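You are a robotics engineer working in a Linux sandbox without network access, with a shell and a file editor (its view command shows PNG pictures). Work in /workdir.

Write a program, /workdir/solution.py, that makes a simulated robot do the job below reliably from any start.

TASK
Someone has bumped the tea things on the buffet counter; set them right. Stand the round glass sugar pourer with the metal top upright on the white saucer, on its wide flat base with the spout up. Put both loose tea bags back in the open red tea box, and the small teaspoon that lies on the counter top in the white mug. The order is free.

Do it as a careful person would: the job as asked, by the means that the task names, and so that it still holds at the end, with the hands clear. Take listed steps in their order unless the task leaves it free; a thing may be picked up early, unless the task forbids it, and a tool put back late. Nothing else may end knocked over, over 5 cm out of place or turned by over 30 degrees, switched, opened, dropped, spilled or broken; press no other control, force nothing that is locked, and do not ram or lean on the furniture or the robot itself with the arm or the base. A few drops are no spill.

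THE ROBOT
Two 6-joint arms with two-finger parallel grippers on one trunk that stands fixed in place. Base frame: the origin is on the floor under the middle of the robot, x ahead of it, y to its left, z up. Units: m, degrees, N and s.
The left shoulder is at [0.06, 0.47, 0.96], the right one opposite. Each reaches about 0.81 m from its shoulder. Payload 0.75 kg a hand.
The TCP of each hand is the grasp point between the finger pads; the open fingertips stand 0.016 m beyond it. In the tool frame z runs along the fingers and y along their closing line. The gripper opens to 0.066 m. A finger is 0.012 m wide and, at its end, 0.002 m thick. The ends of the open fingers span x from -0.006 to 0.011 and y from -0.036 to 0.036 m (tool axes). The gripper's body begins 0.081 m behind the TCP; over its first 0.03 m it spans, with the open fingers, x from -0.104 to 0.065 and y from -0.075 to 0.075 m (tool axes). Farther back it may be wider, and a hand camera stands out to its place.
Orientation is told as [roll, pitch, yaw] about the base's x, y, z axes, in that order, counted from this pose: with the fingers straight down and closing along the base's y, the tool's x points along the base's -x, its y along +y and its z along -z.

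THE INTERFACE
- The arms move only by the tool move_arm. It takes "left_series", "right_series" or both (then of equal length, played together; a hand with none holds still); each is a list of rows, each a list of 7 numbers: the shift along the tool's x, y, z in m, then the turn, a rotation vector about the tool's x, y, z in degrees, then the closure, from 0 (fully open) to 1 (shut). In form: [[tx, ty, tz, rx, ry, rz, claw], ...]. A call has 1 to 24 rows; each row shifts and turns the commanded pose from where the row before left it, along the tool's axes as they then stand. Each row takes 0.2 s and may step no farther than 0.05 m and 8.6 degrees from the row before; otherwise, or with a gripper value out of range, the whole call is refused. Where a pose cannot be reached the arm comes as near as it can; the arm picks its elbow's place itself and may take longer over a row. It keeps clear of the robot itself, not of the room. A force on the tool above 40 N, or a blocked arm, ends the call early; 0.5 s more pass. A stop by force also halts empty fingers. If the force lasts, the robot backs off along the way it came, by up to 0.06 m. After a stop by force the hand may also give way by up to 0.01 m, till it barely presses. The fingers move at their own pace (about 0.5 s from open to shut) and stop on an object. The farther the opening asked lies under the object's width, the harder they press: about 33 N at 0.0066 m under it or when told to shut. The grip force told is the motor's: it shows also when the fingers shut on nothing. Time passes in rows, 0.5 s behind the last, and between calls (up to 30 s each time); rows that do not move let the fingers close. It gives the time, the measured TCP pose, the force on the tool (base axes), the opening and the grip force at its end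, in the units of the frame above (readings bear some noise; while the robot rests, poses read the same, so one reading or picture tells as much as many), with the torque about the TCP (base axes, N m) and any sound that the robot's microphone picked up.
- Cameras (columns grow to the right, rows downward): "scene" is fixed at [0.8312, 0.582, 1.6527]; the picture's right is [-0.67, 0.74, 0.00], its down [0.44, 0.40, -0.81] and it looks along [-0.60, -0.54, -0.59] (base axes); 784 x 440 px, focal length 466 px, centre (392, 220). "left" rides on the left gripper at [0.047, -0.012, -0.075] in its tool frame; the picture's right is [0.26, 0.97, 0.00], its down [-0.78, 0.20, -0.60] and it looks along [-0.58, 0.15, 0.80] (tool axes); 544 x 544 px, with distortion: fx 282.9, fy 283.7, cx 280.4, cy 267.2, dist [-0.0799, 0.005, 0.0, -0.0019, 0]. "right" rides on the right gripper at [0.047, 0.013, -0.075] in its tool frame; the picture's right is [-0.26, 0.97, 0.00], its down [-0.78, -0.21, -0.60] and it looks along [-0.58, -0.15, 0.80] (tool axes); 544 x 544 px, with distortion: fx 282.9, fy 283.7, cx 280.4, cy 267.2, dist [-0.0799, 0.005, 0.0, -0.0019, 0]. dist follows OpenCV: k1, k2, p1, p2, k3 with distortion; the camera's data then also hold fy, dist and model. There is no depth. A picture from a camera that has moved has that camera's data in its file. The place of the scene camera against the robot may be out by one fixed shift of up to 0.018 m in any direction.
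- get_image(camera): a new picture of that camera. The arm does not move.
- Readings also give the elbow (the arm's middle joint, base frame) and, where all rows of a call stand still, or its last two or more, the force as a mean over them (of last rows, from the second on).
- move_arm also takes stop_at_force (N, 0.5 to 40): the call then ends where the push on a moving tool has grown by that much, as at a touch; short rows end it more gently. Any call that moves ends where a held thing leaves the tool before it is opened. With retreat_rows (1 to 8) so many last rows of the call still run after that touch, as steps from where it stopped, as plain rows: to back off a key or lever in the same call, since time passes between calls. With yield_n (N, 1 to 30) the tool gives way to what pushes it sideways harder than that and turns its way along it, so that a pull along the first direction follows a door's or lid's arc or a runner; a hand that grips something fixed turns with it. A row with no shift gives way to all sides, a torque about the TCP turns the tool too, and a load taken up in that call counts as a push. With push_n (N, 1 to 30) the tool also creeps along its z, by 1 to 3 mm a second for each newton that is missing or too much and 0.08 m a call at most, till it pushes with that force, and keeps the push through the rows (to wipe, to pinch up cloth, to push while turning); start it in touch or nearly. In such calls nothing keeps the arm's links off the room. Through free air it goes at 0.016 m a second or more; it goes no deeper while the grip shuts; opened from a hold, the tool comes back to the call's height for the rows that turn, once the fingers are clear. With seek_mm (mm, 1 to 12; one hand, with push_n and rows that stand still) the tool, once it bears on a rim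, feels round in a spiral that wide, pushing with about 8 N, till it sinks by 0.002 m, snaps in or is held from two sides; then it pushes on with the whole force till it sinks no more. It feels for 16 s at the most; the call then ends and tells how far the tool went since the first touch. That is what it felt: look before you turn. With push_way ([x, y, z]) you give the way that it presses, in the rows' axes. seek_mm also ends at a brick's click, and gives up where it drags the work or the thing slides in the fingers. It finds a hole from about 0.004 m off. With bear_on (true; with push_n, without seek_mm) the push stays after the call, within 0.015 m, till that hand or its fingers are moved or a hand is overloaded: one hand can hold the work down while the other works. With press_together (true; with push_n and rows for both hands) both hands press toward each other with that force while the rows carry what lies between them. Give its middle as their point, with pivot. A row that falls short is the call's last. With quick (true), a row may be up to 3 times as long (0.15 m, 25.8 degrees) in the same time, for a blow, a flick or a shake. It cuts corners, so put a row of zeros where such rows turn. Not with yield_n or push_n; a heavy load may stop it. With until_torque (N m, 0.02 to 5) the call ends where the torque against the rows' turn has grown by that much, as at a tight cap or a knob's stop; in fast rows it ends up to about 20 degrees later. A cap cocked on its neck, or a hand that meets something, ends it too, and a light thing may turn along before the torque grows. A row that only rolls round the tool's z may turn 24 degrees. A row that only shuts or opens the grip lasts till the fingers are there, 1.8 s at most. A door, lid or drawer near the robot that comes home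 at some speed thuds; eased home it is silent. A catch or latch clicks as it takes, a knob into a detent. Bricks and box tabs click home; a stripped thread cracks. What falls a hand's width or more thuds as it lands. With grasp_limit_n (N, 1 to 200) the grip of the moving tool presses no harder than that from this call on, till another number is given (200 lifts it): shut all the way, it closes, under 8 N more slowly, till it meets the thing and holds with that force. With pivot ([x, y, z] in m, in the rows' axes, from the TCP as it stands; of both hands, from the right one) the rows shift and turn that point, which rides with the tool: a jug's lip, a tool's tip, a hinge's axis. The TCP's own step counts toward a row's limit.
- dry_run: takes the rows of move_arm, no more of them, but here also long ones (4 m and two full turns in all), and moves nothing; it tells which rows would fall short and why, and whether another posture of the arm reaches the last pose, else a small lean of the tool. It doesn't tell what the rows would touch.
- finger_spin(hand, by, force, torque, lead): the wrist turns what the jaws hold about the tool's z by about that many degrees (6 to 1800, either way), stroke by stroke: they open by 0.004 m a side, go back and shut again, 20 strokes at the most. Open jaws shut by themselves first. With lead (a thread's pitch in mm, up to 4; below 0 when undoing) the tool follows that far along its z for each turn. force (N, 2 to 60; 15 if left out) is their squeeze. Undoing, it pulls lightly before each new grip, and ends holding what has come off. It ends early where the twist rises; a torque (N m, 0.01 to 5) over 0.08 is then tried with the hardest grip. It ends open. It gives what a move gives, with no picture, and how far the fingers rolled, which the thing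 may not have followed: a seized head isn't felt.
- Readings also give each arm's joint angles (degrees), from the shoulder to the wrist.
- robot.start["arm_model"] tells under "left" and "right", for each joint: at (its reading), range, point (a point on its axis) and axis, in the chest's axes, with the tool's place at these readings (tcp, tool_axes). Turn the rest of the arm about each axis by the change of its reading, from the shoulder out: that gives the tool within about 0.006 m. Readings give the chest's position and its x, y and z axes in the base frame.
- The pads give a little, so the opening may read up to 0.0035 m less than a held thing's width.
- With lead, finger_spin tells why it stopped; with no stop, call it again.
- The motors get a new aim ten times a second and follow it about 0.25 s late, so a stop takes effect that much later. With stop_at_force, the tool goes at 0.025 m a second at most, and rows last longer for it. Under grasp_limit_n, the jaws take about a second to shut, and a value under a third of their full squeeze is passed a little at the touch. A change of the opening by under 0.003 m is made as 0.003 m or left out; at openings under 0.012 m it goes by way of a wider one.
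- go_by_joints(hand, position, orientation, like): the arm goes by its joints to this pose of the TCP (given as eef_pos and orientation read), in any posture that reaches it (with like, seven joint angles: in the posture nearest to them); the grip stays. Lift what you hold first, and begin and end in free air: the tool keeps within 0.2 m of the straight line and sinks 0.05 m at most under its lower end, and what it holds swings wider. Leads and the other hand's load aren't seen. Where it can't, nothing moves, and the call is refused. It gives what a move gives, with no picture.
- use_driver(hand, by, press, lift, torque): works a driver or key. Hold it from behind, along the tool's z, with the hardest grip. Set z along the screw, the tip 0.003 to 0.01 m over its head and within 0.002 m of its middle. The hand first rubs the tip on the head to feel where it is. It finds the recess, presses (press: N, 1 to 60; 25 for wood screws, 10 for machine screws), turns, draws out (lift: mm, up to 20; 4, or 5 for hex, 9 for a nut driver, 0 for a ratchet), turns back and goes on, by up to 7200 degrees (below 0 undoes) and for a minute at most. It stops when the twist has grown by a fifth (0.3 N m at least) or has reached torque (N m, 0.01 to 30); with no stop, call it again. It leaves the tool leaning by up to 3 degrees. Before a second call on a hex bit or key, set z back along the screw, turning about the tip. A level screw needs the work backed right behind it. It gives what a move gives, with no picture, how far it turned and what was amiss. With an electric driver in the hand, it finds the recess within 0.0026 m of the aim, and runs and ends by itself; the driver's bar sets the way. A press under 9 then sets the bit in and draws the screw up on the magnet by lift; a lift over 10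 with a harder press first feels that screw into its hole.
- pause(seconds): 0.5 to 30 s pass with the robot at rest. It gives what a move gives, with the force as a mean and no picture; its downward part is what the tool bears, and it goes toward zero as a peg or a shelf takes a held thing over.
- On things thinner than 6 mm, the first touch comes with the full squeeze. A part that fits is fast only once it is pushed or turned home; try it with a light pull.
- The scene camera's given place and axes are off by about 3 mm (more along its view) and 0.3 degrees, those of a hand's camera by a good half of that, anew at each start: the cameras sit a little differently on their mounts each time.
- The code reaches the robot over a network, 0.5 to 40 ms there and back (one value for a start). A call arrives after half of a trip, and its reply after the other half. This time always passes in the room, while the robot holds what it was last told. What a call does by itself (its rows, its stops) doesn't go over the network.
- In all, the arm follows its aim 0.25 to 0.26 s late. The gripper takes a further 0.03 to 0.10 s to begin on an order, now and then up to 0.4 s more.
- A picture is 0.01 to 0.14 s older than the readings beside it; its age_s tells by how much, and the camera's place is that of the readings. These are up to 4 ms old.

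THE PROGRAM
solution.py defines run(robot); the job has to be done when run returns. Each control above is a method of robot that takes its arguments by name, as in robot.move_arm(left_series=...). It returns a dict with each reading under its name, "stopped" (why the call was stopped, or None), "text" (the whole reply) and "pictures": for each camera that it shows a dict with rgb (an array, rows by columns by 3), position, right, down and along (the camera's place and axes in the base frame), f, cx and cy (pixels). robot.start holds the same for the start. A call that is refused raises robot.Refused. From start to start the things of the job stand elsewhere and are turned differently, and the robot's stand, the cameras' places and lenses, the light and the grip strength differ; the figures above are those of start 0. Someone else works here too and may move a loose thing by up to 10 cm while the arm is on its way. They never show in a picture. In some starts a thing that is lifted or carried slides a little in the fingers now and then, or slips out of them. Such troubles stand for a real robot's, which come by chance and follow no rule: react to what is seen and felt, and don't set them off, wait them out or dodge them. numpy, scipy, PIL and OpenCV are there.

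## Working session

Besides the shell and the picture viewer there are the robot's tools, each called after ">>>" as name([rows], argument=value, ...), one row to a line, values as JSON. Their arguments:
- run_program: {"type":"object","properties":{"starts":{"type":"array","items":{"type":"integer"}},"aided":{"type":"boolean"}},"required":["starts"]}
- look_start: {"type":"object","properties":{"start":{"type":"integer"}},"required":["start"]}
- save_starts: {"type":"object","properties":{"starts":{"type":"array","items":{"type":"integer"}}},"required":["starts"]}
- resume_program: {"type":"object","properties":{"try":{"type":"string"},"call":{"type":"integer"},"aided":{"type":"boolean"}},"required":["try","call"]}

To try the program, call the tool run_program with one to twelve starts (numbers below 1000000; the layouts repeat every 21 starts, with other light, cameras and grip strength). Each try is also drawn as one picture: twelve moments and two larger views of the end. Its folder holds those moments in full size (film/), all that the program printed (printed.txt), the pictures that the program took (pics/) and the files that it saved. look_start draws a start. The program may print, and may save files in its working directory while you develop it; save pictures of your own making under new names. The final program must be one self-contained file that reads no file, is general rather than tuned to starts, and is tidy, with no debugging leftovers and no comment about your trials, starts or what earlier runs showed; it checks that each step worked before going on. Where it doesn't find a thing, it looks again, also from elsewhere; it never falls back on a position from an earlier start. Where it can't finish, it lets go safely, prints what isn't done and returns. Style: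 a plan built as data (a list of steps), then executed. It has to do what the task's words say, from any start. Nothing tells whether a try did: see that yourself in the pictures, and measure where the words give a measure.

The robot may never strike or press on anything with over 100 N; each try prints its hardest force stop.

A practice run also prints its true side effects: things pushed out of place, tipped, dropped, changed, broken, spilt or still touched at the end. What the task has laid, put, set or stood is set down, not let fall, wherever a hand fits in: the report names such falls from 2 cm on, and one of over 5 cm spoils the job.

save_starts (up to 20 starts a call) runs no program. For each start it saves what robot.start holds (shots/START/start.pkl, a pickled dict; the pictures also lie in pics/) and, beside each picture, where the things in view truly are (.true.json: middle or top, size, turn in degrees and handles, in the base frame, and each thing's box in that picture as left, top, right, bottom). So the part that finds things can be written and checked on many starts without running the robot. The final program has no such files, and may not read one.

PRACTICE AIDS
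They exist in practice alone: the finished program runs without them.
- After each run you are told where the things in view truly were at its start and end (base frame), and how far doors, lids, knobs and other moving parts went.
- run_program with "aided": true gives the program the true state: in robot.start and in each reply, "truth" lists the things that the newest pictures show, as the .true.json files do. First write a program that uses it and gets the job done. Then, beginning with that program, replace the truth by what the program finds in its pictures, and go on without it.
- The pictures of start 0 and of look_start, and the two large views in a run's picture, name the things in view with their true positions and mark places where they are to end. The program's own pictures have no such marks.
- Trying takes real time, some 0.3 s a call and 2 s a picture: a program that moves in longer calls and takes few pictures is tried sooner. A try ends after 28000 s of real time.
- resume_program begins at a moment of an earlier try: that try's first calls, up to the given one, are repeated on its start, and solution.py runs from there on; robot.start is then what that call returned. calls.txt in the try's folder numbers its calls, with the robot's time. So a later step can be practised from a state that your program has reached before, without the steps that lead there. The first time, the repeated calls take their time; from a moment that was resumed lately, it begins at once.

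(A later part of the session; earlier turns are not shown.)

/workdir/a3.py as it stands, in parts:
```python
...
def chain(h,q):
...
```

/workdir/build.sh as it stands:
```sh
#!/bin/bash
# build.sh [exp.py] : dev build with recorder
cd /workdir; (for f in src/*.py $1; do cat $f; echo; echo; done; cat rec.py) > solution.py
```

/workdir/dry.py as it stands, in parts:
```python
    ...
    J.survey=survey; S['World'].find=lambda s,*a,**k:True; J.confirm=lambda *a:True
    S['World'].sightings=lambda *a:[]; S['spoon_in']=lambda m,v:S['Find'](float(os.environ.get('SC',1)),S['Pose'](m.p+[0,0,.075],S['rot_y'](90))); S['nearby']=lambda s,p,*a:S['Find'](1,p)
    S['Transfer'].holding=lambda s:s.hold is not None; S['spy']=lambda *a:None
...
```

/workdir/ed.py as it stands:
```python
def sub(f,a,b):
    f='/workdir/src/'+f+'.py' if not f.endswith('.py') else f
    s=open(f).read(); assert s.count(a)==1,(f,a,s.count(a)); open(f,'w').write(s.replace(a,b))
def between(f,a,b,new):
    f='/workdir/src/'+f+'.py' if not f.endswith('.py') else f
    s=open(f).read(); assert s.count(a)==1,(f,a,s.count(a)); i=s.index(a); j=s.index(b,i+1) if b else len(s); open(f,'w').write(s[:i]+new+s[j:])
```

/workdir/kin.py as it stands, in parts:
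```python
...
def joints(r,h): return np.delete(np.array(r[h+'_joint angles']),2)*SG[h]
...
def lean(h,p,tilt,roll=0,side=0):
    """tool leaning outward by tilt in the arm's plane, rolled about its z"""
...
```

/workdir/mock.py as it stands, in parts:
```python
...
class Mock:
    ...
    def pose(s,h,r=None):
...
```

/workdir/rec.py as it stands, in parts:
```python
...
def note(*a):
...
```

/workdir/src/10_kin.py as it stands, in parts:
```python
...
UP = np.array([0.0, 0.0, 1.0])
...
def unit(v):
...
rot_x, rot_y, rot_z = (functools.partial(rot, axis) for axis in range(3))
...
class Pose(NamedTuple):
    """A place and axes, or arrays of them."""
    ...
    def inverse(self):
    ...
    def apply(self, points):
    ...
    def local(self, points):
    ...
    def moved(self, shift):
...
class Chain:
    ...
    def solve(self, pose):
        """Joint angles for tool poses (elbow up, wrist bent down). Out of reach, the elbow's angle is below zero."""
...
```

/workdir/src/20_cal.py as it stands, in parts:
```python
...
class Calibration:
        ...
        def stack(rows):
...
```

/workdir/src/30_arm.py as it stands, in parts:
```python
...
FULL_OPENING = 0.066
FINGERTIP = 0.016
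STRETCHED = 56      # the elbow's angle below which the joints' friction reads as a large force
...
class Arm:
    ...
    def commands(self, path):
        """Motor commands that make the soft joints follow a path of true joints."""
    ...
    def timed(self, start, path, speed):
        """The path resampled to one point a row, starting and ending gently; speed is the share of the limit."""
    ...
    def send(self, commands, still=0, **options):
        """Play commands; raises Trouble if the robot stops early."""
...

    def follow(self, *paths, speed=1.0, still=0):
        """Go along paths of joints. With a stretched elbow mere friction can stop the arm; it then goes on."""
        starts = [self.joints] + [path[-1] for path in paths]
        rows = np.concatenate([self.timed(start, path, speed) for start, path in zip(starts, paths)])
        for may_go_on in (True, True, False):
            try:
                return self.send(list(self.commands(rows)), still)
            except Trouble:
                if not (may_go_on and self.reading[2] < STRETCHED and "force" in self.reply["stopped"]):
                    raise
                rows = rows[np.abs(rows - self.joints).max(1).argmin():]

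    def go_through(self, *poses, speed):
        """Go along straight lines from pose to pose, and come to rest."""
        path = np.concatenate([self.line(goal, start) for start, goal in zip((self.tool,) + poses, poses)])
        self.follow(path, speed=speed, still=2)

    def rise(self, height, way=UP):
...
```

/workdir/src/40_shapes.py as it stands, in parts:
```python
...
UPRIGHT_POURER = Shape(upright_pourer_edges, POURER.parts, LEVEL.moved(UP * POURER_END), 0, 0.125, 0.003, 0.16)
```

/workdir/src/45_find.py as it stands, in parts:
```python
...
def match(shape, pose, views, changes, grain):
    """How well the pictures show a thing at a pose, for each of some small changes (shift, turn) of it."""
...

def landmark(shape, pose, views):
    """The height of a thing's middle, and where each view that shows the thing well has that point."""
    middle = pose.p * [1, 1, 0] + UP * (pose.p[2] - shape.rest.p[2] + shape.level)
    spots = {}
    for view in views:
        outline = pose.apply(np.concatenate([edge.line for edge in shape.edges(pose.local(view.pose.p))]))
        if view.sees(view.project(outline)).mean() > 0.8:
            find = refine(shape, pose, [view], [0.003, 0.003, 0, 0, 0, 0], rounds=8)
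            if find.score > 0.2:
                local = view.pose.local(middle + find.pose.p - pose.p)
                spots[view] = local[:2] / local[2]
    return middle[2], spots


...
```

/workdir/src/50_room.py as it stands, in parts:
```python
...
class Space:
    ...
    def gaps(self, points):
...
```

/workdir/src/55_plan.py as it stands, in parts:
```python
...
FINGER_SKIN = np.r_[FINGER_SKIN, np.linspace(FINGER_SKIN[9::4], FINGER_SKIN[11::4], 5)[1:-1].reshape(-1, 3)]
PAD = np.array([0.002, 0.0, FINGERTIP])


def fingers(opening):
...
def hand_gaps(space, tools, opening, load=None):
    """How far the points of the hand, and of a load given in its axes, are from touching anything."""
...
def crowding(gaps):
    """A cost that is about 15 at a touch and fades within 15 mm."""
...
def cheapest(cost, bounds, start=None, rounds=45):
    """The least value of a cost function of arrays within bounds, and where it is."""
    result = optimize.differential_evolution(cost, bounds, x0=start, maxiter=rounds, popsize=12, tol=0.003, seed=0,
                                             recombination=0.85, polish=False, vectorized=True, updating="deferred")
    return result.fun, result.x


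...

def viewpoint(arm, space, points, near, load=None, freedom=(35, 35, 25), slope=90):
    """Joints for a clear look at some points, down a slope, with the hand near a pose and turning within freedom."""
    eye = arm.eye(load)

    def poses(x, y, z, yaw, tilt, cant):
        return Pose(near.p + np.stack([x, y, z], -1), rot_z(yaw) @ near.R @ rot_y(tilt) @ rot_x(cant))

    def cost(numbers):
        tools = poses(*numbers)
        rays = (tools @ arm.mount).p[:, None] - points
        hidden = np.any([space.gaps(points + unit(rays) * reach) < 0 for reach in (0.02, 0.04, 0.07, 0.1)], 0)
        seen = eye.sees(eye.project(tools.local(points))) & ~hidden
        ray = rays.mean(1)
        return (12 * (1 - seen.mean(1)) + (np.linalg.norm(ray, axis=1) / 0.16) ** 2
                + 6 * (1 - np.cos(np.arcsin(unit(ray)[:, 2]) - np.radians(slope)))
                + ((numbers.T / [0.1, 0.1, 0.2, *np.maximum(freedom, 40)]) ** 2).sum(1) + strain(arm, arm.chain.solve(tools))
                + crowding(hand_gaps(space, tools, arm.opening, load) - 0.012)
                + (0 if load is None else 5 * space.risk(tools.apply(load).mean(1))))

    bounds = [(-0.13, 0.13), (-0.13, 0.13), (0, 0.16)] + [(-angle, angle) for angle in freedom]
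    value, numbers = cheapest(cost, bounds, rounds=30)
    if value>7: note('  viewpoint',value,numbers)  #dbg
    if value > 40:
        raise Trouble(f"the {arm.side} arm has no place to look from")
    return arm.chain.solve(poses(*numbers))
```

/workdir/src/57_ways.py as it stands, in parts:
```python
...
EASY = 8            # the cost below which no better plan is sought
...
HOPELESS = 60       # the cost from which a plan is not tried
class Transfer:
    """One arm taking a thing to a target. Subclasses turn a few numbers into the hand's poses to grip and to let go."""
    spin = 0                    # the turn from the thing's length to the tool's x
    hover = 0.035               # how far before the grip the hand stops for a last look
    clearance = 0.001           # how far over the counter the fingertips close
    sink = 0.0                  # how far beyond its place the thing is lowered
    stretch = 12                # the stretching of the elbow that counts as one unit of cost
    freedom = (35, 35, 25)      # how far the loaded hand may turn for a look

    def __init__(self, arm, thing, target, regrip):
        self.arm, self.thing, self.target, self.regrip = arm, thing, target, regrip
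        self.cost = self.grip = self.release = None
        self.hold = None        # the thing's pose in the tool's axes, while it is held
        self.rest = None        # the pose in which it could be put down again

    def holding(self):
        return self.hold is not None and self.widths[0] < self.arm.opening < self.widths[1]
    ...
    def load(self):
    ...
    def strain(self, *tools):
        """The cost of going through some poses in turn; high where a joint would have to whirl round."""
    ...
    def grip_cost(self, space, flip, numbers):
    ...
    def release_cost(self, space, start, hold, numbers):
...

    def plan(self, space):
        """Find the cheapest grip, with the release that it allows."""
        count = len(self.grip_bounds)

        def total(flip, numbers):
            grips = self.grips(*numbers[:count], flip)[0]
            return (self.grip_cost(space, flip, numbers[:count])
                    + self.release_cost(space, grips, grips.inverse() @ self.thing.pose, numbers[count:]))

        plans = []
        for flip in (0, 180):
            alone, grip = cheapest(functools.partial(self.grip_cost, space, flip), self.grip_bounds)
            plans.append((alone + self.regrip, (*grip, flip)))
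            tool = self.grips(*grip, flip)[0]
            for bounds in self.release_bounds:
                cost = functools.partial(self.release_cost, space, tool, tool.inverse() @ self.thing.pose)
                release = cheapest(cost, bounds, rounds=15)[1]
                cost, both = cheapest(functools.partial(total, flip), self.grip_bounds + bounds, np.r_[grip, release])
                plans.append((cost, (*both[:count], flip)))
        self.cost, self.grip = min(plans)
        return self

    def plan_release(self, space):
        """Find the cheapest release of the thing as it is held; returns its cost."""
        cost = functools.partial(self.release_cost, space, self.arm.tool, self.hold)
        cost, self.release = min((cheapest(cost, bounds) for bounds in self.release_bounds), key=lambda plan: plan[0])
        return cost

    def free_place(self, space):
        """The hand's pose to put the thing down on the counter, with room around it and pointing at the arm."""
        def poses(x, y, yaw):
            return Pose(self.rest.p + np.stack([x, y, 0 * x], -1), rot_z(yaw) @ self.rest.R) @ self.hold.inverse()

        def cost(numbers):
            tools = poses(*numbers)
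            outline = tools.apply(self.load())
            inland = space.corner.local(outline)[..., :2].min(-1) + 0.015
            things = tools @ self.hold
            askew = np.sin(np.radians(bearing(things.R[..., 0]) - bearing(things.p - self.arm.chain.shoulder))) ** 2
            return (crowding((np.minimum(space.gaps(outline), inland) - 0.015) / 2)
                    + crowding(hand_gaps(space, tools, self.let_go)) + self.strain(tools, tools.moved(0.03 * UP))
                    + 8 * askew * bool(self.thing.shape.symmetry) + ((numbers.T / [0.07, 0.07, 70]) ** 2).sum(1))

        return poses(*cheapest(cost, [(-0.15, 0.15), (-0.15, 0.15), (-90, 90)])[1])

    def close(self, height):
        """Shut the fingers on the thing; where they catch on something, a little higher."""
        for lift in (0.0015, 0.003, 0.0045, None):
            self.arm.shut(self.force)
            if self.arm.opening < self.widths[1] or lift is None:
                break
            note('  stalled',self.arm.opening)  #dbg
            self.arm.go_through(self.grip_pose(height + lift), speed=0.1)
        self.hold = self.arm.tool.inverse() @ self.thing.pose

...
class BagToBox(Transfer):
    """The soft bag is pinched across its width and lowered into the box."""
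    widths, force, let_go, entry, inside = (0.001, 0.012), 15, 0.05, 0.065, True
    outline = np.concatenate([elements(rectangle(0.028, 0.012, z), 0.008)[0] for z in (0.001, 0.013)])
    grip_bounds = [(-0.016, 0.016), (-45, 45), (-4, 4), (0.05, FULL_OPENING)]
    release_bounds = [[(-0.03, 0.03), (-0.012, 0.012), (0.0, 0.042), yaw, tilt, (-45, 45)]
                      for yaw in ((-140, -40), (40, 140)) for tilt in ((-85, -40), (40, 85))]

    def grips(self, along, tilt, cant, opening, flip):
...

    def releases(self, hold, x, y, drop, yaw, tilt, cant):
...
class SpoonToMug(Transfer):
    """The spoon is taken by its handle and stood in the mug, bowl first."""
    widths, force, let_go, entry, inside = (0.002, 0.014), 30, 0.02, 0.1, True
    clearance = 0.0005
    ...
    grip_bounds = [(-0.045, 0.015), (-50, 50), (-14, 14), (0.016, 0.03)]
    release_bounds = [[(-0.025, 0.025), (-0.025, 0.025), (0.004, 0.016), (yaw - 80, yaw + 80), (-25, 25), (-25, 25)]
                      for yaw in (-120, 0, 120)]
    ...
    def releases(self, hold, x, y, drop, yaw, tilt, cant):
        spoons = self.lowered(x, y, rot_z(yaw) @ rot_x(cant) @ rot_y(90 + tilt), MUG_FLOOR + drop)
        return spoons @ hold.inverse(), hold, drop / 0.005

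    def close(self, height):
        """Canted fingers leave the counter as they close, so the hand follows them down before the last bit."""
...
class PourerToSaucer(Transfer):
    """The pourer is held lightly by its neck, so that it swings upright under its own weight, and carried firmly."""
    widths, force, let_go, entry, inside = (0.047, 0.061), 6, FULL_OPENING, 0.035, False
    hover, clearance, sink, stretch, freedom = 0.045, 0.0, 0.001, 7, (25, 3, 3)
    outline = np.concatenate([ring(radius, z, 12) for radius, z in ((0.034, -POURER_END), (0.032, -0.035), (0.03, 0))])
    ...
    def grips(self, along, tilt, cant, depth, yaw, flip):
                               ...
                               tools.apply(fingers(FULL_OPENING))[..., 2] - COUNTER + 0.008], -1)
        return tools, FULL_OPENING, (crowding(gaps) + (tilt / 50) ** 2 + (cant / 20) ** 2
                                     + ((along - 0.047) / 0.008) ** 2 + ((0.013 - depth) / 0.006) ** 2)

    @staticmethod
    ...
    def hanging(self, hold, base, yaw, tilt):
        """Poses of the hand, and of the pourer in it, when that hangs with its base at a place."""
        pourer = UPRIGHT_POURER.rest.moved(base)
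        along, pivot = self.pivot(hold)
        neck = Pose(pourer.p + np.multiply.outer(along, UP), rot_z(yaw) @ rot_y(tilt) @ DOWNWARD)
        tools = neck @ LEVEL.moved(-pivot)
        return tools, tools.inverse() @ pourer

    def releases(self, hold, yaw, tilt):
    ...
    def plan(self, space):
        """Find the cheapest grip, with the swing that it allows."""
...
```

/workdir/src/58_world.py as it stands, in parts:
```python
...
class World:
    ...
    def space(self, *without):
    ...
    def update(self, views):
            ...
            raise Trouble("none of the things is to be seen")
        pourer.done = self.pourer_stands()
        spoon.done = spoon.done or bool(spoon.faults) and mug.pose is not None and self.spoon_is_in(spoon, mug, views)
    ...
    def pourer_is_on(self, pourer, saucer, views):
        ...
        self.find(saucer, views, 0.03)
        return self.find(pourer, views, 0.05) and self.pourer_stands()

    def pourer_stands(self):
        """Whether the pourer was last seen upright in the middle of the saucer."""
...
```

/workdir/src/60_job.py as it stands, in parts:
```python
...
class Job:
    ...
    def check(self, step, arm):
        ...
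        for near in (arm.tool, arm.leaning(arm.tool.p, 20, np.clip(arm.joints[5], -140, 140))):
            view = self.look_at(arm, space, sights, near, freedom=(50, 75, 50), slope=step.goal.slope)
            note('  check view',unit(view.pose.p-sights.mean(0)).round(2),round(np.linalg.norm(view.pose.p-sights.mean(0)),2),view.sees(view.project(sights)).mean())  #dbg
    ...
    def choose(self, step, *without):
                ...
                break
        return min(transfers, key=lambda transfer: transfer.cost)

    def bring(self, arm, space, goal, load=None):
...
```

View /workdir/pics/m.png

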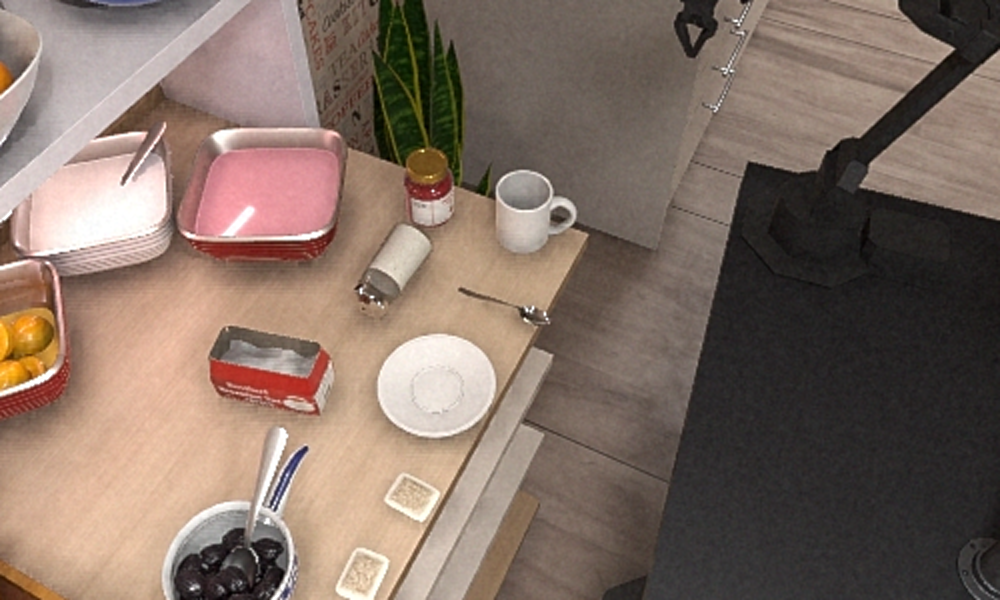

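```bash
cd /workdir && cat > e1.py <<'E'
from ed import *
between('57_ways','''    def plan(self, space):
        """Find the cheapest grip, with the release''','    def plan_release','''    def plan(self, space):
        """Find the cheapest grip with the release that it allows, or one to lay the thing down for a better grip."""
        count = len(self.grip_bounds)

        def total(flip, share, numbers):
            grips = self.grips(*numbers[:count], flip)[0]
            return (share * self.grip_cost(space, flip, numbers[:count])
                    + self.release_cost(space, grips, grips.inverse() @ self.thing.pose, numbers[count:]))

        grips = {flip: cheapest(functools.partial(self.grip_cost, space, flip), self.grip_bounds) for flip in (0, 180)}
        self.cost, self.grip = min((cost, (*grip, flip)) for flip, (cost, grip) in grips.items())
        if self.cost > HOPELESS:
            return self
        plans = []
        for (flip, (_, grip)), bounds in itertools.product(grips.items(), self.release_bounds):
            tool = self.grips(*grip, flip)[0]
            cost = functools.partial(self.release_cost, space, tool, tool.inverse() @ self.thing.pose)
            start = np.r_[grip, cheapest(cost, bounds, rounds=15)[1]]
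            cost, both = cheapest(functools.partial(total, flip, 1), self.grip_bounds + bounds, start)
            plans.append((cost, (*both[:count], flip)))
        if min(plans)[0] > self.cost + self.regrip:
            self.regrip += min(cheapest(functools.partial(total, flip, 0), self.grip_bounds + bounds, rounds=25)[0]
                               for flip, bounds in itertools.product(grips, self.release_bounds))
        self.cost, self.grip = min(*plans, (self.cost + self.regrip, self.grip))
        return self

''')
sub('57_ways','''    freedom = (35, 35, 25)      # how far the loaded hand may turn for a look
''','''    freedom = FREE              # how far the loaded hand may turn for a look
''')
sub('57_ways','(0.002, 0.014), 30','(0.0005, 0.014), 30')
sub('57_ways','(0.004, 0.016), (yaw','(0.004, 0.03), (yaw')
sub('57_ways','return spoons @ hold.inverse(), hold, drop / 0.005','return spoons @ hold.inverse(), hold, drop / 0.005 + (np.maximum(drop - 0.015, 0) / 0.004) ** 2')
sub('57_ways','''        return tools, FULL_OPENING, (crowding(gaps) + (tilt / 50) ** 2 + (cant / 20) ** 2
                                     + ((along - 0.047) / 0.008) ** 2 + ((0.013 - depth) / 0.006) ** 2)
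''','''        too_low = np.maximum(0.043 - pourer.local(neck.p + neck.R[..., 2] * np.asarray(depth)[..., None])[..., 2], 0)
        return tools, FULL_OPENING, (crowding(gaps) + (tilt / 50) ** 2 + (cant / 20) ** 2 + (too_low / 0.004) ** 2
                                     + ((along - 0.047) / 0.008) ** 2 + ((0.013 - depth) / 0.006) ** 2)
''')
sub('57_ways','''        """Poses of the hand, and of the pourer in it, when that hangs with its base at a place."""
        pourer = UPRIGHT_POURER.rest.moved(base)
        along, pivot = self.pivot(hold)
''','''        """Poses of the hand, and of the pourer in it, when that hangs with its base at a place.

        In fingers that crossed it askew, it slides down as it comes straight."""
        pourer = UPRIGHT_POURER.rest.moved(base)
        along, pivot = self.pivot(hold)
        along = along + 0.017 * np.abs(hold.R[..., 1, 2])
''')
sub('57_ways','0.045, 0.0, 0.001, 7','0.045, 0.0, 0.003, 7')
sub('57_ways','6, FULL_OPENING, 0.035, False','6, FULL_OPENING, 0.032, False')
sub('55_plan','''def viewpoint(arm, space, points, near, load=None, freedom=(35, 35, 25), slope=90):''','''def viewpoint(arm, space, points, near, load=None, freedom=FREE, slope=90):''')
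sub('55_plan','''PAD = np.array([0.002, 0.0, FINGERTIP])
''','''PAD = np.array([0.002, 0.0, FINGERTIP])
FREE = (50, 75, 50)     # how far a hand may yaw, tilt and cant for a look
''')
sub('55_plan','return (12 * (1 - seen.mean(1)) +','return (20 * (1 - seen.mean(1)) +')
sub('55_plan','+ 6 * (1 - np.cos(','+ 10 * (1 - np.cos(')
sub('55_plan','rounds=30)\n    if value>7','rounds=40)\n    if value>9')
sub('55_plan','if value > 40:','if value > 50:')
sub('60_job','freedom=(50, 75, 50), ','')
between('30_arm','    def follow(self','    def go_through','''    def follow(self, *paths, speed=1.0, still=0):
        """Go along paths of joints. It goes on when stopped by a stretched elbow's friction or a load that slid a bit."""
        starts = [self.joints] + [path[-1] for path in paths]
        rows = np.concatenate([self.timed(start, path, speed) for start, path in zip(starts, paths)])
        opening, patience = self.opening, 8
        while True:
            try:
                return self.send(list(self.commands(rows)), still)
            except Trouble:
                reason, reached = self.reply["stopped"] or "", np.abs(rows - self.joints).max(1).argmin()
                friction = "force" in reason and self.reading[2] < STRETCHED
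                slid = "left the tool" in reason and self.opening > 0.85 * opening
                rows, patience = rows[reached:], patience - (1 if reached else 3)
                if patience < 0 or not (friction or slid):
                    raise

''')
sub('45_find','''def landmark(''','''def lean(pourer, outward, views):
    """By how many degrees a standing pourer leans, with its base farther out than its cap."""
    turns = np.radians(np.arange(20))[:, None] * unit(np.cross(outward, UP))
    shifts = 0.055 * (UP - Rotation.from_rotvec(turns).apply(UP))
    return match(UPRIGHT_POURER, pourer, views, np.c_[shifts, turns], 0.0015).argmax()


def landmark(''')
between('58_world','    def pourer_stands',None,'''    def pourer_stands(self, views):
        """Whether the pourer stands level in the saucer's well; after some tries a little less is asked."""
        pourer, saucer = self.things["sugar pourer"], self.things["saucer"]
        if pourer.shape is not UPRIGHT_POURER or pourer.pose is None or saucer.pose is None:
            return False
        outward = (pourer.pose.p - saucer.pose.p) * [1, 1, 0]
        note('  stands',outward*1000,lean(pourer.pose,outward,views))  #dbg
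        return (np.linalg.norm(outward) < 0.005
                or np.linalg.norm(outward) < 0.015 and lean(pourer.pose, outward, views) < 5 + len(pourer.faults))
''')
sub('58_world','pourer.done = self.pourer_stands()','pourer.done = self.pourer_stands(views)')
sub('58_world','0.05) and self.pourer_stands()','0.05) and self.pourer_stands(views)')
E
python e1.py && ./build.sh && sed -i "s/S\['World'\].sightings=/S['World'].pourer_stands=lambda *a:True; S['World'].sightings=/" dry.py && export OMP_NUM_THREADS=1 OPENBLAS_NUM_THREADS=1 && (python dry.py 38 41 35 > /tmp/d1.txt 2>&1 & python dry.py 30 29 26 > /tmp/d2.txt 2>&1; wait); python dsum.py /tmp/d1.txt /tmp/d2.txt
```

```text
38 183s: lB23.6 lB*23.6 r13.3(42)e59 | <viewpoint 10.7099 [ -0.1242   0.0775   0.0131  -3.1411  -2.3> lB20.7 lB*20.7 <escape [-0.0088 -0.005   0.002 ] 2.3954 3.1711> r31.2(0)e57 | <TROUBLE the second tea bag needs another grip 35> <free place [0.4954 0.2146 0.903 ] [0.4823 0.2729 0.903 ] [ 0> lB22.2 lB*22.2 r33.4(5)e56 | <TROUBLE the second tea bag needs another grip 55> <free place [0.496  0.1889 0.903 ] [0.4954 0.2146 0.903 ] [ 0> rS4.4 r2.3(4)e80 | rP10.7 sw2.7 el52 r0.9e65 | <viewpoint 19.2711 [-0.0076 -0.0228  0.0089  8.3251  2.9617 -> lB18.7 r15.1(42)e58 | <viewpoint 10.5051 [ -0.118    0.0672   0.0101   3.9696  -2.7>
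41 109s: lB9.9 lE39.0 r8.2(38)e63 | lB10.4 lE35.5 r8.5(42)e63 | rS20.7 rS*7.9 rP19.8 rP*19.7 sw5.2 el45 r1.3e60 | rS7.9 r5.4(15)e104 |
35 50s: lB7.4 r5.8(27)e59 | lB6.9 r6.7(37)e65 | rS10.7 lS22.0 <escape [-0.0086  0.0055  0.0019] 4.9899 5.5297> r4.3(14)e84 | rP34.9 lP24.5 sw5.7 el44 r1.0e81 | <viewpoint 16.3331 [ -0.0727   0.0852   0.0107 -11.1267   2.2>

30 87s: lB8.2 lE23.4 rB32.8 r7.1(39)e59 | <viewpoint 9.574 [-0.0745  0.0338  0.0269 27.2919 20.2858 43.> <viewpoint 10.9638 [-0.1294  0.0001  0.016  42.6262 29.5665  > lB13.3 lE20.2 <escape [-0.0087  0.005   0.002 ] 2.5584 2.8827> r8.0(18)e54 | <viewpoint 10.4355 [ -0.1163   0.0145   0.0327   9.0639  22.3> rS25.2 rS*25.3 <escape [-0.0433 -0.0249  0.002 ] 8.1751 17.7395> r35.8(28)e130 | <TROUBLE the teaspoon needs another grip 55> <free place [ 0.4363 -0.1462  0.903 ] [ 0.4211 -0.1248  0.903> rS5.7 r2.0(4)e93 | rP9.1 sw2.6 el52 r0.6e78 | <viewpoint 12.1327 [ 0.0062 -0.084   0.0055 22.1001  2.9767 ->
29 94s: lB9.1 lE38.0 rB8.7 rE17.0 <escape [-0.     -0.0101  0.002 ] 2.345 2.3617> r4.4(26)e61 | <viewpoint 9.7747 [-0.073  -0.0316  0.0028  9.6799 29.5191 18> lE21.3 lE*21.3 r11.6(42)e57 | rS2.0 r1.7(4)e113 | rP13.0 sw1.5 el55 r0.3e79 |
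26 100s: lB14.5 rE38.7 r11.6(41)e56 | r31.1(1)e54 | <viewpoint 10.4616 [ -0.0537  -0.0044   0.0491 -13.3831  10.8> rS3.8 r1.6(4)e117 | rP8.1 sw2.2 el53 r0.6e82 | <viewpoint 11.2872 [ 0.0035 -0.0784  0.0087 13.4975  2.9347 ->
```

```bash
cd /workdir && sed -n '/== 26/,$p' /tmp/d2.txt | sed 's/  */ /g' | cut -c1-120 | head -16; python - <<'E'
import cv2
im=cv2.imread('/workdir/shots/5/pics/000_scene.png'); cv2.imwrite('/workdir/pics/m.png',cv2.resize(im[100:440,100:650],None,fx=1.6,fy=1.6,interpolation=cv2.INTER_CUBIC))
E
```

```text
== 26 100s
 plan left BagToBox 14.5 [ 0.016 39.05 0.292 0.061 180. ] 0
 plan left BagToBoxByItsEnds 75.5 [ 0.002 -3.974 3.999 0.066 0. ] 0
 plan right BagToBox 201.3 [ 0.005 44.91 -3.992 0.065 180. ] 0
 plan right BagToBoxByItsEnds 38.7 [ 0.002 34.472 0.682 0.066 180. ] 0
 release 11.6 [ 0.03 0.006 0.041 127.821 -79.939 24.404] el 56
 plan left BagToBox 75.4 [ 0.015 42.989 -3.9 0.054 180. ] 0
 plan left BagToBoxByItsEnds 40.2 [ 0.001 34.644 3.528 0.066 0. ] 0
 plan right BagToBox 498.0 [ -0.016 -44.931 -3.961 0.05 0. ] 0
 plan right BagToBoxByItsEnds 389.1 [ 0.002 44.99 -3.819 0.066 180. ] 0
 plan left BagToBox 75.4 [ 0.015 42.989 -3.9 0.054 180. ] 2
 plan left BagToBoxByItsEnds 40.2 [ 0.001 34.644 3.528 0.066 0. ] 2
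 plan right BagToBox 498.0 [ -0.016 -44.931 -3.961 0.05 0. ] 2
 plan right BagToBoxByItsEnds 389.1 [ 0.002 44.99 -3.819 0.066 180. ] 2
 release 31.1 [ 0.03 0.006 0.001 114.743 -56.116 43.889] el 54
 viewpoint 10.4616 [ -0.0537 -0.0044 0.0491 -13.3831 10.896 -10.7778]
```

View /workdir/pics/m.png

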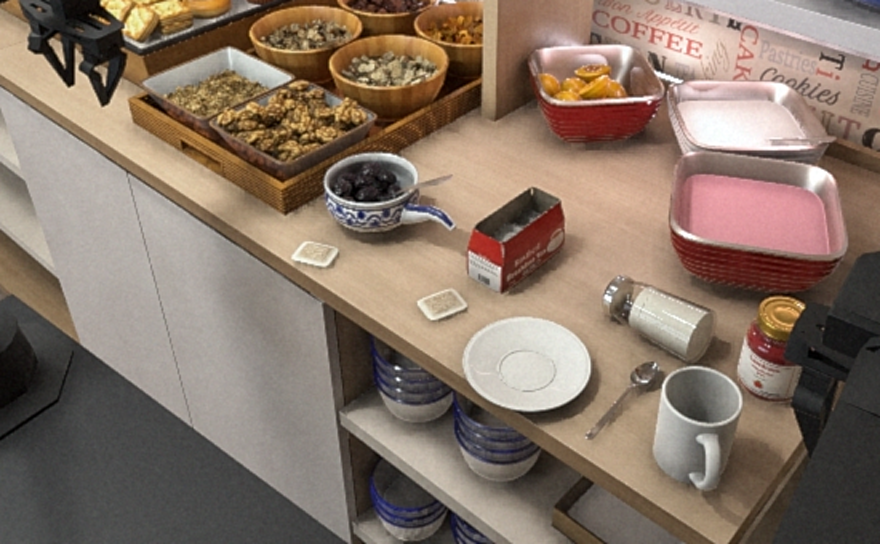

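```bash
cd /workdir && cat > e2.py <<'E'
from ed import *
between('57_ways','''        if min(plans)[0] > self.cost + self.regrip:''','''        self.cost, self.grip = min(*plans''','''        if min(plans)[0] > self.cost + self.regrip:
            for flip, bounds in itertools.product(grips, self.release_bounds):
                cost, both = cheapest(functools.partial(total, flip, False), self.grip_bounds + bounds, rounds=30)
                self.wishes.append((cost, self.thing.pose.inverse() @ self.grips(*both[:count], flip)[0]))
            self.regrip += max(0, min(cost for cost, _ in self.wishes) - EASY)
''')
between('57_ways','''        def total(flip, share, numbers):''','''        grips = {flip''','''        def total(flip, hemmed_in, numbers):
            tools, _, cost = self.grips(*numbers[:count], flip)
            return ((self.grip_cost(space, flip, numbers[:count]) if hemmed_in else cost)
                    + self.release_cost(space, tools, tools.inverse() @ self.thing.pose, numbers[count:]))

''')
sub('57_ways','functools.partial(total, flip, 1)','functools.partial(total, flip, True)')
sub('57_ways','''        self.rest = None        # the pose in which it could be put down again
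''','''        self.rest = None        # the pose in which it could be put down again
        self.wishes = []        # costs and poses, in the thing's axes, of the grips that a regrip should allow
''')
between('57_ways','''    def free_place''','''    def close(self, height):
        """Shut''','''    def free_place(self, space):
        """The hand's pose to put the thing down on the counter, with room around it and for the next grip."""
        def poses(x, y, yaw):
            return Pose(self.rest.p + np.stack([x, y, 0 * x], -1), rot_z(yaw) @ self.rest.R) @ self.hold.inverse()

        def hand_cost(tools, opening):
            return crowding(hand_gaps(space, tools, opening)) + self.strain(tools, tools.moved(0.03 * UP))

        def cost(numbers):
            tools = poses(*numbers)
            outline = tools.apply(self.load())
            inland = space.corner.local(outline)[..., :2].min(-1) + 0.015
            wishes = [cost + hand_cost(tools @ self.hold @ grip, self.let_go + 0.01) for cost, grip in self.wishes]
            return (crowding((np.minimum(space.gaps(outline), inland) - 0.015) / 2) + hand_cost(tools, self.let_go)
                    + np.min(wishes or [0], 0).clip(0, 40) + ((numbers.T / [0.07, 0.07, 70]) ** 2).sum(1))

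        return poses(*cheapest(cost, [(-0.15, 0.15), (-0.15, 0.15), (-120, 120)])[1])

''')
E
python e2.py; grep -n "class BagToBoxByItsEnds" -A10 src/57_ways.py
```

```text
181:class BagToBoxByItsEnds(BagToBox):
182-    let_go, spin = 0.062, 90
183-    outline = np.concatenate([elements(rectangle(0.018, 0.022, z), 0.008)[0] for z in (0.001, 0.016)])
184-    grip_bounds = [(-0.002, 0.002), (-45, 45), (-4, 4), (FULL_OPENING, FULL_OPENING)]
185-
186-    def grips(self, *numbers):
187-        tools, opening, cost = super().grips(*numbers)
188-        return tools, opening, cost + 8
189-
190-
191-class SpoonToMug(Transfer):
```

```bash
cd /workdir && cat > e3.py <<'E'
from ed import *
between('57_ways','''            for flip, bounds in itertools.product(grips, self.release_bounds):
                cost, both''','''            self.regrip +=''','''            self.wishes = list(self.best_grips(space))
''')
between('57_ways','''        def total(flip, hemmed_in, numbers):''','''        grips = {flip''','''        def total(flip, numbers):
            tools = self.grips(*numbers[:count], flip)[0]
            return (self.grip_cost(space, flip, numbers[:count])
                    + self.release_cost(space, tools, tools.inverse() @ self.thing.pose, numbers[count:]))

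''')
sub('57_ways','functools.partial(total, flip, True)','functools.partial(total, flip)')
sub('57_ways','''    def plan_release(self''','''    def best_grips(self, space):
        """The grips that would suit the target best if the thing lay handy: their costs and poses in its axes."""
        count, back = len(self.grip_bounds), self.thing.pose.inverse()

        def total(flip, numbers):
            tools, _, cost = self.grips(*numbers[:count], flip)
            return cost + self.release_cost(space, self.arm.tool, (back @ tools).inverse(), numbers[count:])

        for flip, bounds in itertools.product((0, 180), self.release_bounds):
            cost, both = cheapest(functools.partial(total, flip), self.grip_bounds + bounds, rounds=30)
            yield cost, back @ self.grips(*both[:count], flip)[0]

    def plan_release(self''')
sub('57_ways','''        return tools, opening, cost + 8
''','''        return tools, opening, cost + 8

    def best_grips(self, space):
        return BagToBox(self.arm, self.thing, self.target, self.regrip).best_grips(space)
''')
E
python e3.py; ./build.sh; export OMP_NUM_THREADS=1 OPENBLAS_NUM_THREADS=1 && (ONLY=bag python dry.py 38 29 > /tmp/d1.txt 2>&1 & (ONLY=bag python dry.py 26; ONLY=spoon python dry.py 30) > /tmp/d2.txt 2>&1; wait); python dsum.py /tmp/d1.txt /tmp/d2.txt | sed 's/<viewpoint[^>]*>//g'
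```

```text
38 78s: lB23.6 lE33.6 lB*23.6 lE*33.6 r13.3(42)e59 |  lB20.7 <escape [-0.0088 -0.005   0.002 ] 2.3954 3.1711> r31.2(0)e57 | <TROUBLE the second tea bag needs another grip 35> <free place [0.4904 0.2104 0.903 ] [0.4823 0.2729 0.903 ] [ 0> lB33.5 r13.1(42)e51 |  
29 50s: lB9.1 lE27.6 rB8.7 rE17.0 <escape [-0.     -0.0101  0.002 ] 2.345 2.3617> r4.4(26)e61 |  lE21.3 r11.6(42)e57 |

26 74s: lB14.5 rE27.1 r11.6(41)e56 | lE34.7 r34.1(8)e57 | <TROUBLE the second tea bag needs another grip 34> <free place [0.4536 0.1503 0.903 ] [0.4511 0.2522 0.903 ] [ 0> lB15.7 lE38.4 r11.8(42)e56 |
30 18s: rS23.4 <escape [-0.0433 -0.0249  0.002 ] 8.1751 17.7395> r35.8(28)e130 | <TROUBLE the teaspoon needs another grip 13> <free place [ 0.4407 -0.1703  0.903 ] [ 0.4211 -0.1248  0.903> rS7.6 r2.4(4)e87 |
```

```bash
cd /workdir && cat > e4.py <<'E'
from ed import *
sub('57_ways','''        return poses(*cheapest(cost, [(-0.15, 0.15), (-0.15, 0.15), (-120, 120)])[1])
''','''        value, numbers = cheapest(cost, [(-0.15, 0.15), (-0.15, 0.15), (-120, 120)])
        note('  free cost',value,numbers,np.array([c for c,_ in self.wishes]).round())  #dbg
        return poses(*numbers)
''')
sub('60_job','''        return min(transfers, key=lambda transfer: transfer.cost)
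''','''        best = min(transfers, key=lambda transfer: transfer.cost); t,op,c=best.grips(*best.grip); note('  gripgap',round(1000*hand_gaps(space,t,op).min(),1),best.arm.chain.solve(t).round())  #dbg
        return min(transfers, key=lambda transfer: transfer.cost)
''')
E
python e4.py; ./build.sh; export OMP_NUM_THREADS=1 OPENBLAS_NUM_THREADS=1; G='plan left|free|gripgap|release' ONLY=bag python dry.py 38 | sed 's/  */ /g'
```

```text
== 38 78s
 plan left BagToBox 23.6 [ 0.015 20.078 3.555 0.055 180. ] 0
 plan left BagToBoxByItsEnds 33.6 [ 0.002 11.279 0.247 0.066 0. ] 0
 gripgap 32.8 [-40. 18. 96. 10. 48. -36.]
 plan left BagToBox 23.6 [ 0.015 20.078 3.555 0.055 180. ] 1
 plan left BagToBoxByItsEnds 33.6 [ 0.002 11.279 0.247 0.066 0. ] 1
 gripgap 32.8 [-40. 18. 96. 10. 48. -36.]
 release 13.3 [ -0.029 -0.009 0.042 -40.049 -80.14 21.184] el 59
 plan left BagToBox 20.7 [ -0.015 -27. -3.425 0.061 180. ] 0
 plan left BagToBoxByItsEnds 45.1 [ 0.002 29.821 0.945 0.066 0. ] 0
 gripgap 8.3 [-37. 35. 69. 24. 89. 51.]
 release 31.2 [ -0.03 -0.008 0. 123.655 72.134 -44.242] el 57
 free cost 1.4659 [ 0.0081 -0.0625 -16.6735] []
 free place [0.4904 0.2104 0.903 ] [0.4823 0.2729 0.903 ] [ 0.063 16.6735]
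 plan left BagToBox 33.5 [ -0.015 -28.7 -1.194 0.063 180. ] 0
 plan left BagToBoxByItsEnds 43.4 [ 0.001 24.701 -0.043 0.066 180. ] 0
 gripgap 21.8 [-44. 41. 59. 26. 92. 63.]
 release 13.1 [ -0.029 -0.011 0.042 139.802 84.523 -16.682] el 51
```

```bash
cd /workdir && cat > e5.py <<'E'
from ed import *
sub('57_ways','(0.0, 0.042), yaw','(0.022, 0.042), yaw')
sub('57_ways','''            plans.append((cost, (*both[:count], flip)))
        if min''','''            plans.append((cost, (*both[:count], flip), tuple(both[count:])))
        if min''')
sub('57_ways','''        self.cost, self.grip = min(*plans, (self.cost + self.regrip, self.grip))
''','''        self.cost, self.grip, self.release = min(*plans, (self.cost + self.regrip, self.grip, min(plans)[2]))
''')
sub('57_ways','''        cost, self.release = min((cheapest(cost, bounds) for bounds in self.release_bounds), key=lambda plan: plan[0])
''','''        plans = [cheapest(cost, bounds, self.release) for bounds in self.release_bounds]
        cost, self.release = min(plans, key=operator.itemgetter(0))
''')
sub('55_plan','''    result = optimize.diff''','''    if start is not None:
        start = np.clip(start, *np.transpose(bounds))
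        start += (np.mean(bounds, 1) - start) * 1e-6
    result = optimize.diff''')
E
python e5.py; ./build.sh; export OMP_NUM_THREADS=1 OPENBLAS_NUM_THREADS=1 && (ONLY=bag python dry.py 38 29 21 22 23 > /tmp/d1.txt 2>&1 & (ONLY=bag python dry.py 26 24 25 27 28) > /tmp/d2.txt 2>&1; wait); python dsum.py /tmp/d1.txt /tmp/d2.txt | sed 's/<viewpoint[^>]*>//g; s/<escape[^>]*>//g'
```

```text
38 40s: lB15.5 lE35.5 r11.7(42)e55 |   lB20.3 lE33.4  r11.2(42)e51 |  
29 53s: lB8.9 lE27.6 rB8.4 rE17.1  r4.3(25)e61 |  lE20.8 r11.4(42)e54 |
21 22s: lB4.6 r3.2(22)e66 | lB4.8 r3.4(22)e67 |
22 23s: lB4.4 r3.4(22)e93 | lB4.4 r3.5(22)e84 |
23 30s: lB16.8 lB*16.8 r9.3(42)e59 | lB7.5 r6.6(28)e57 |

26 78s: lB14.5 rE27.1 r11.0(42)e58 | lE32.8 r34.4(22)e51 | <TROUBLE the second tea bag needs another grip 34> <free cost 17.908 [  0.0052  -0.0895 -45.313 ] [38. 14. 22. 2> <free place [0.4563 0.1627 0.903 ] [0.4511 0.2522 0.903 ] [ 0> lB12.6 lE38.9 rB25.6 r10.4(42)e57 | 
24 45s: lB8.4 lE19.3 rE35.7 r7.4(42)e65 | lB8.5 lE16.3 r7.1(38)e67 |
25 39s: lB11.6 lE24.3 rB28.5  r7.8(41)e58 | lB7.5 r6.2(36)e64 |
27 61s: lB12.2 rB9.6 rE17.5  r4.2(25)e62 |  lB12.6 lE30.8 rE23.6 r9.9(42)e62 |  
28 21s: lB4.8 r3.6(26)e64 | lB4.2 r3.1(22)e64 |
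```

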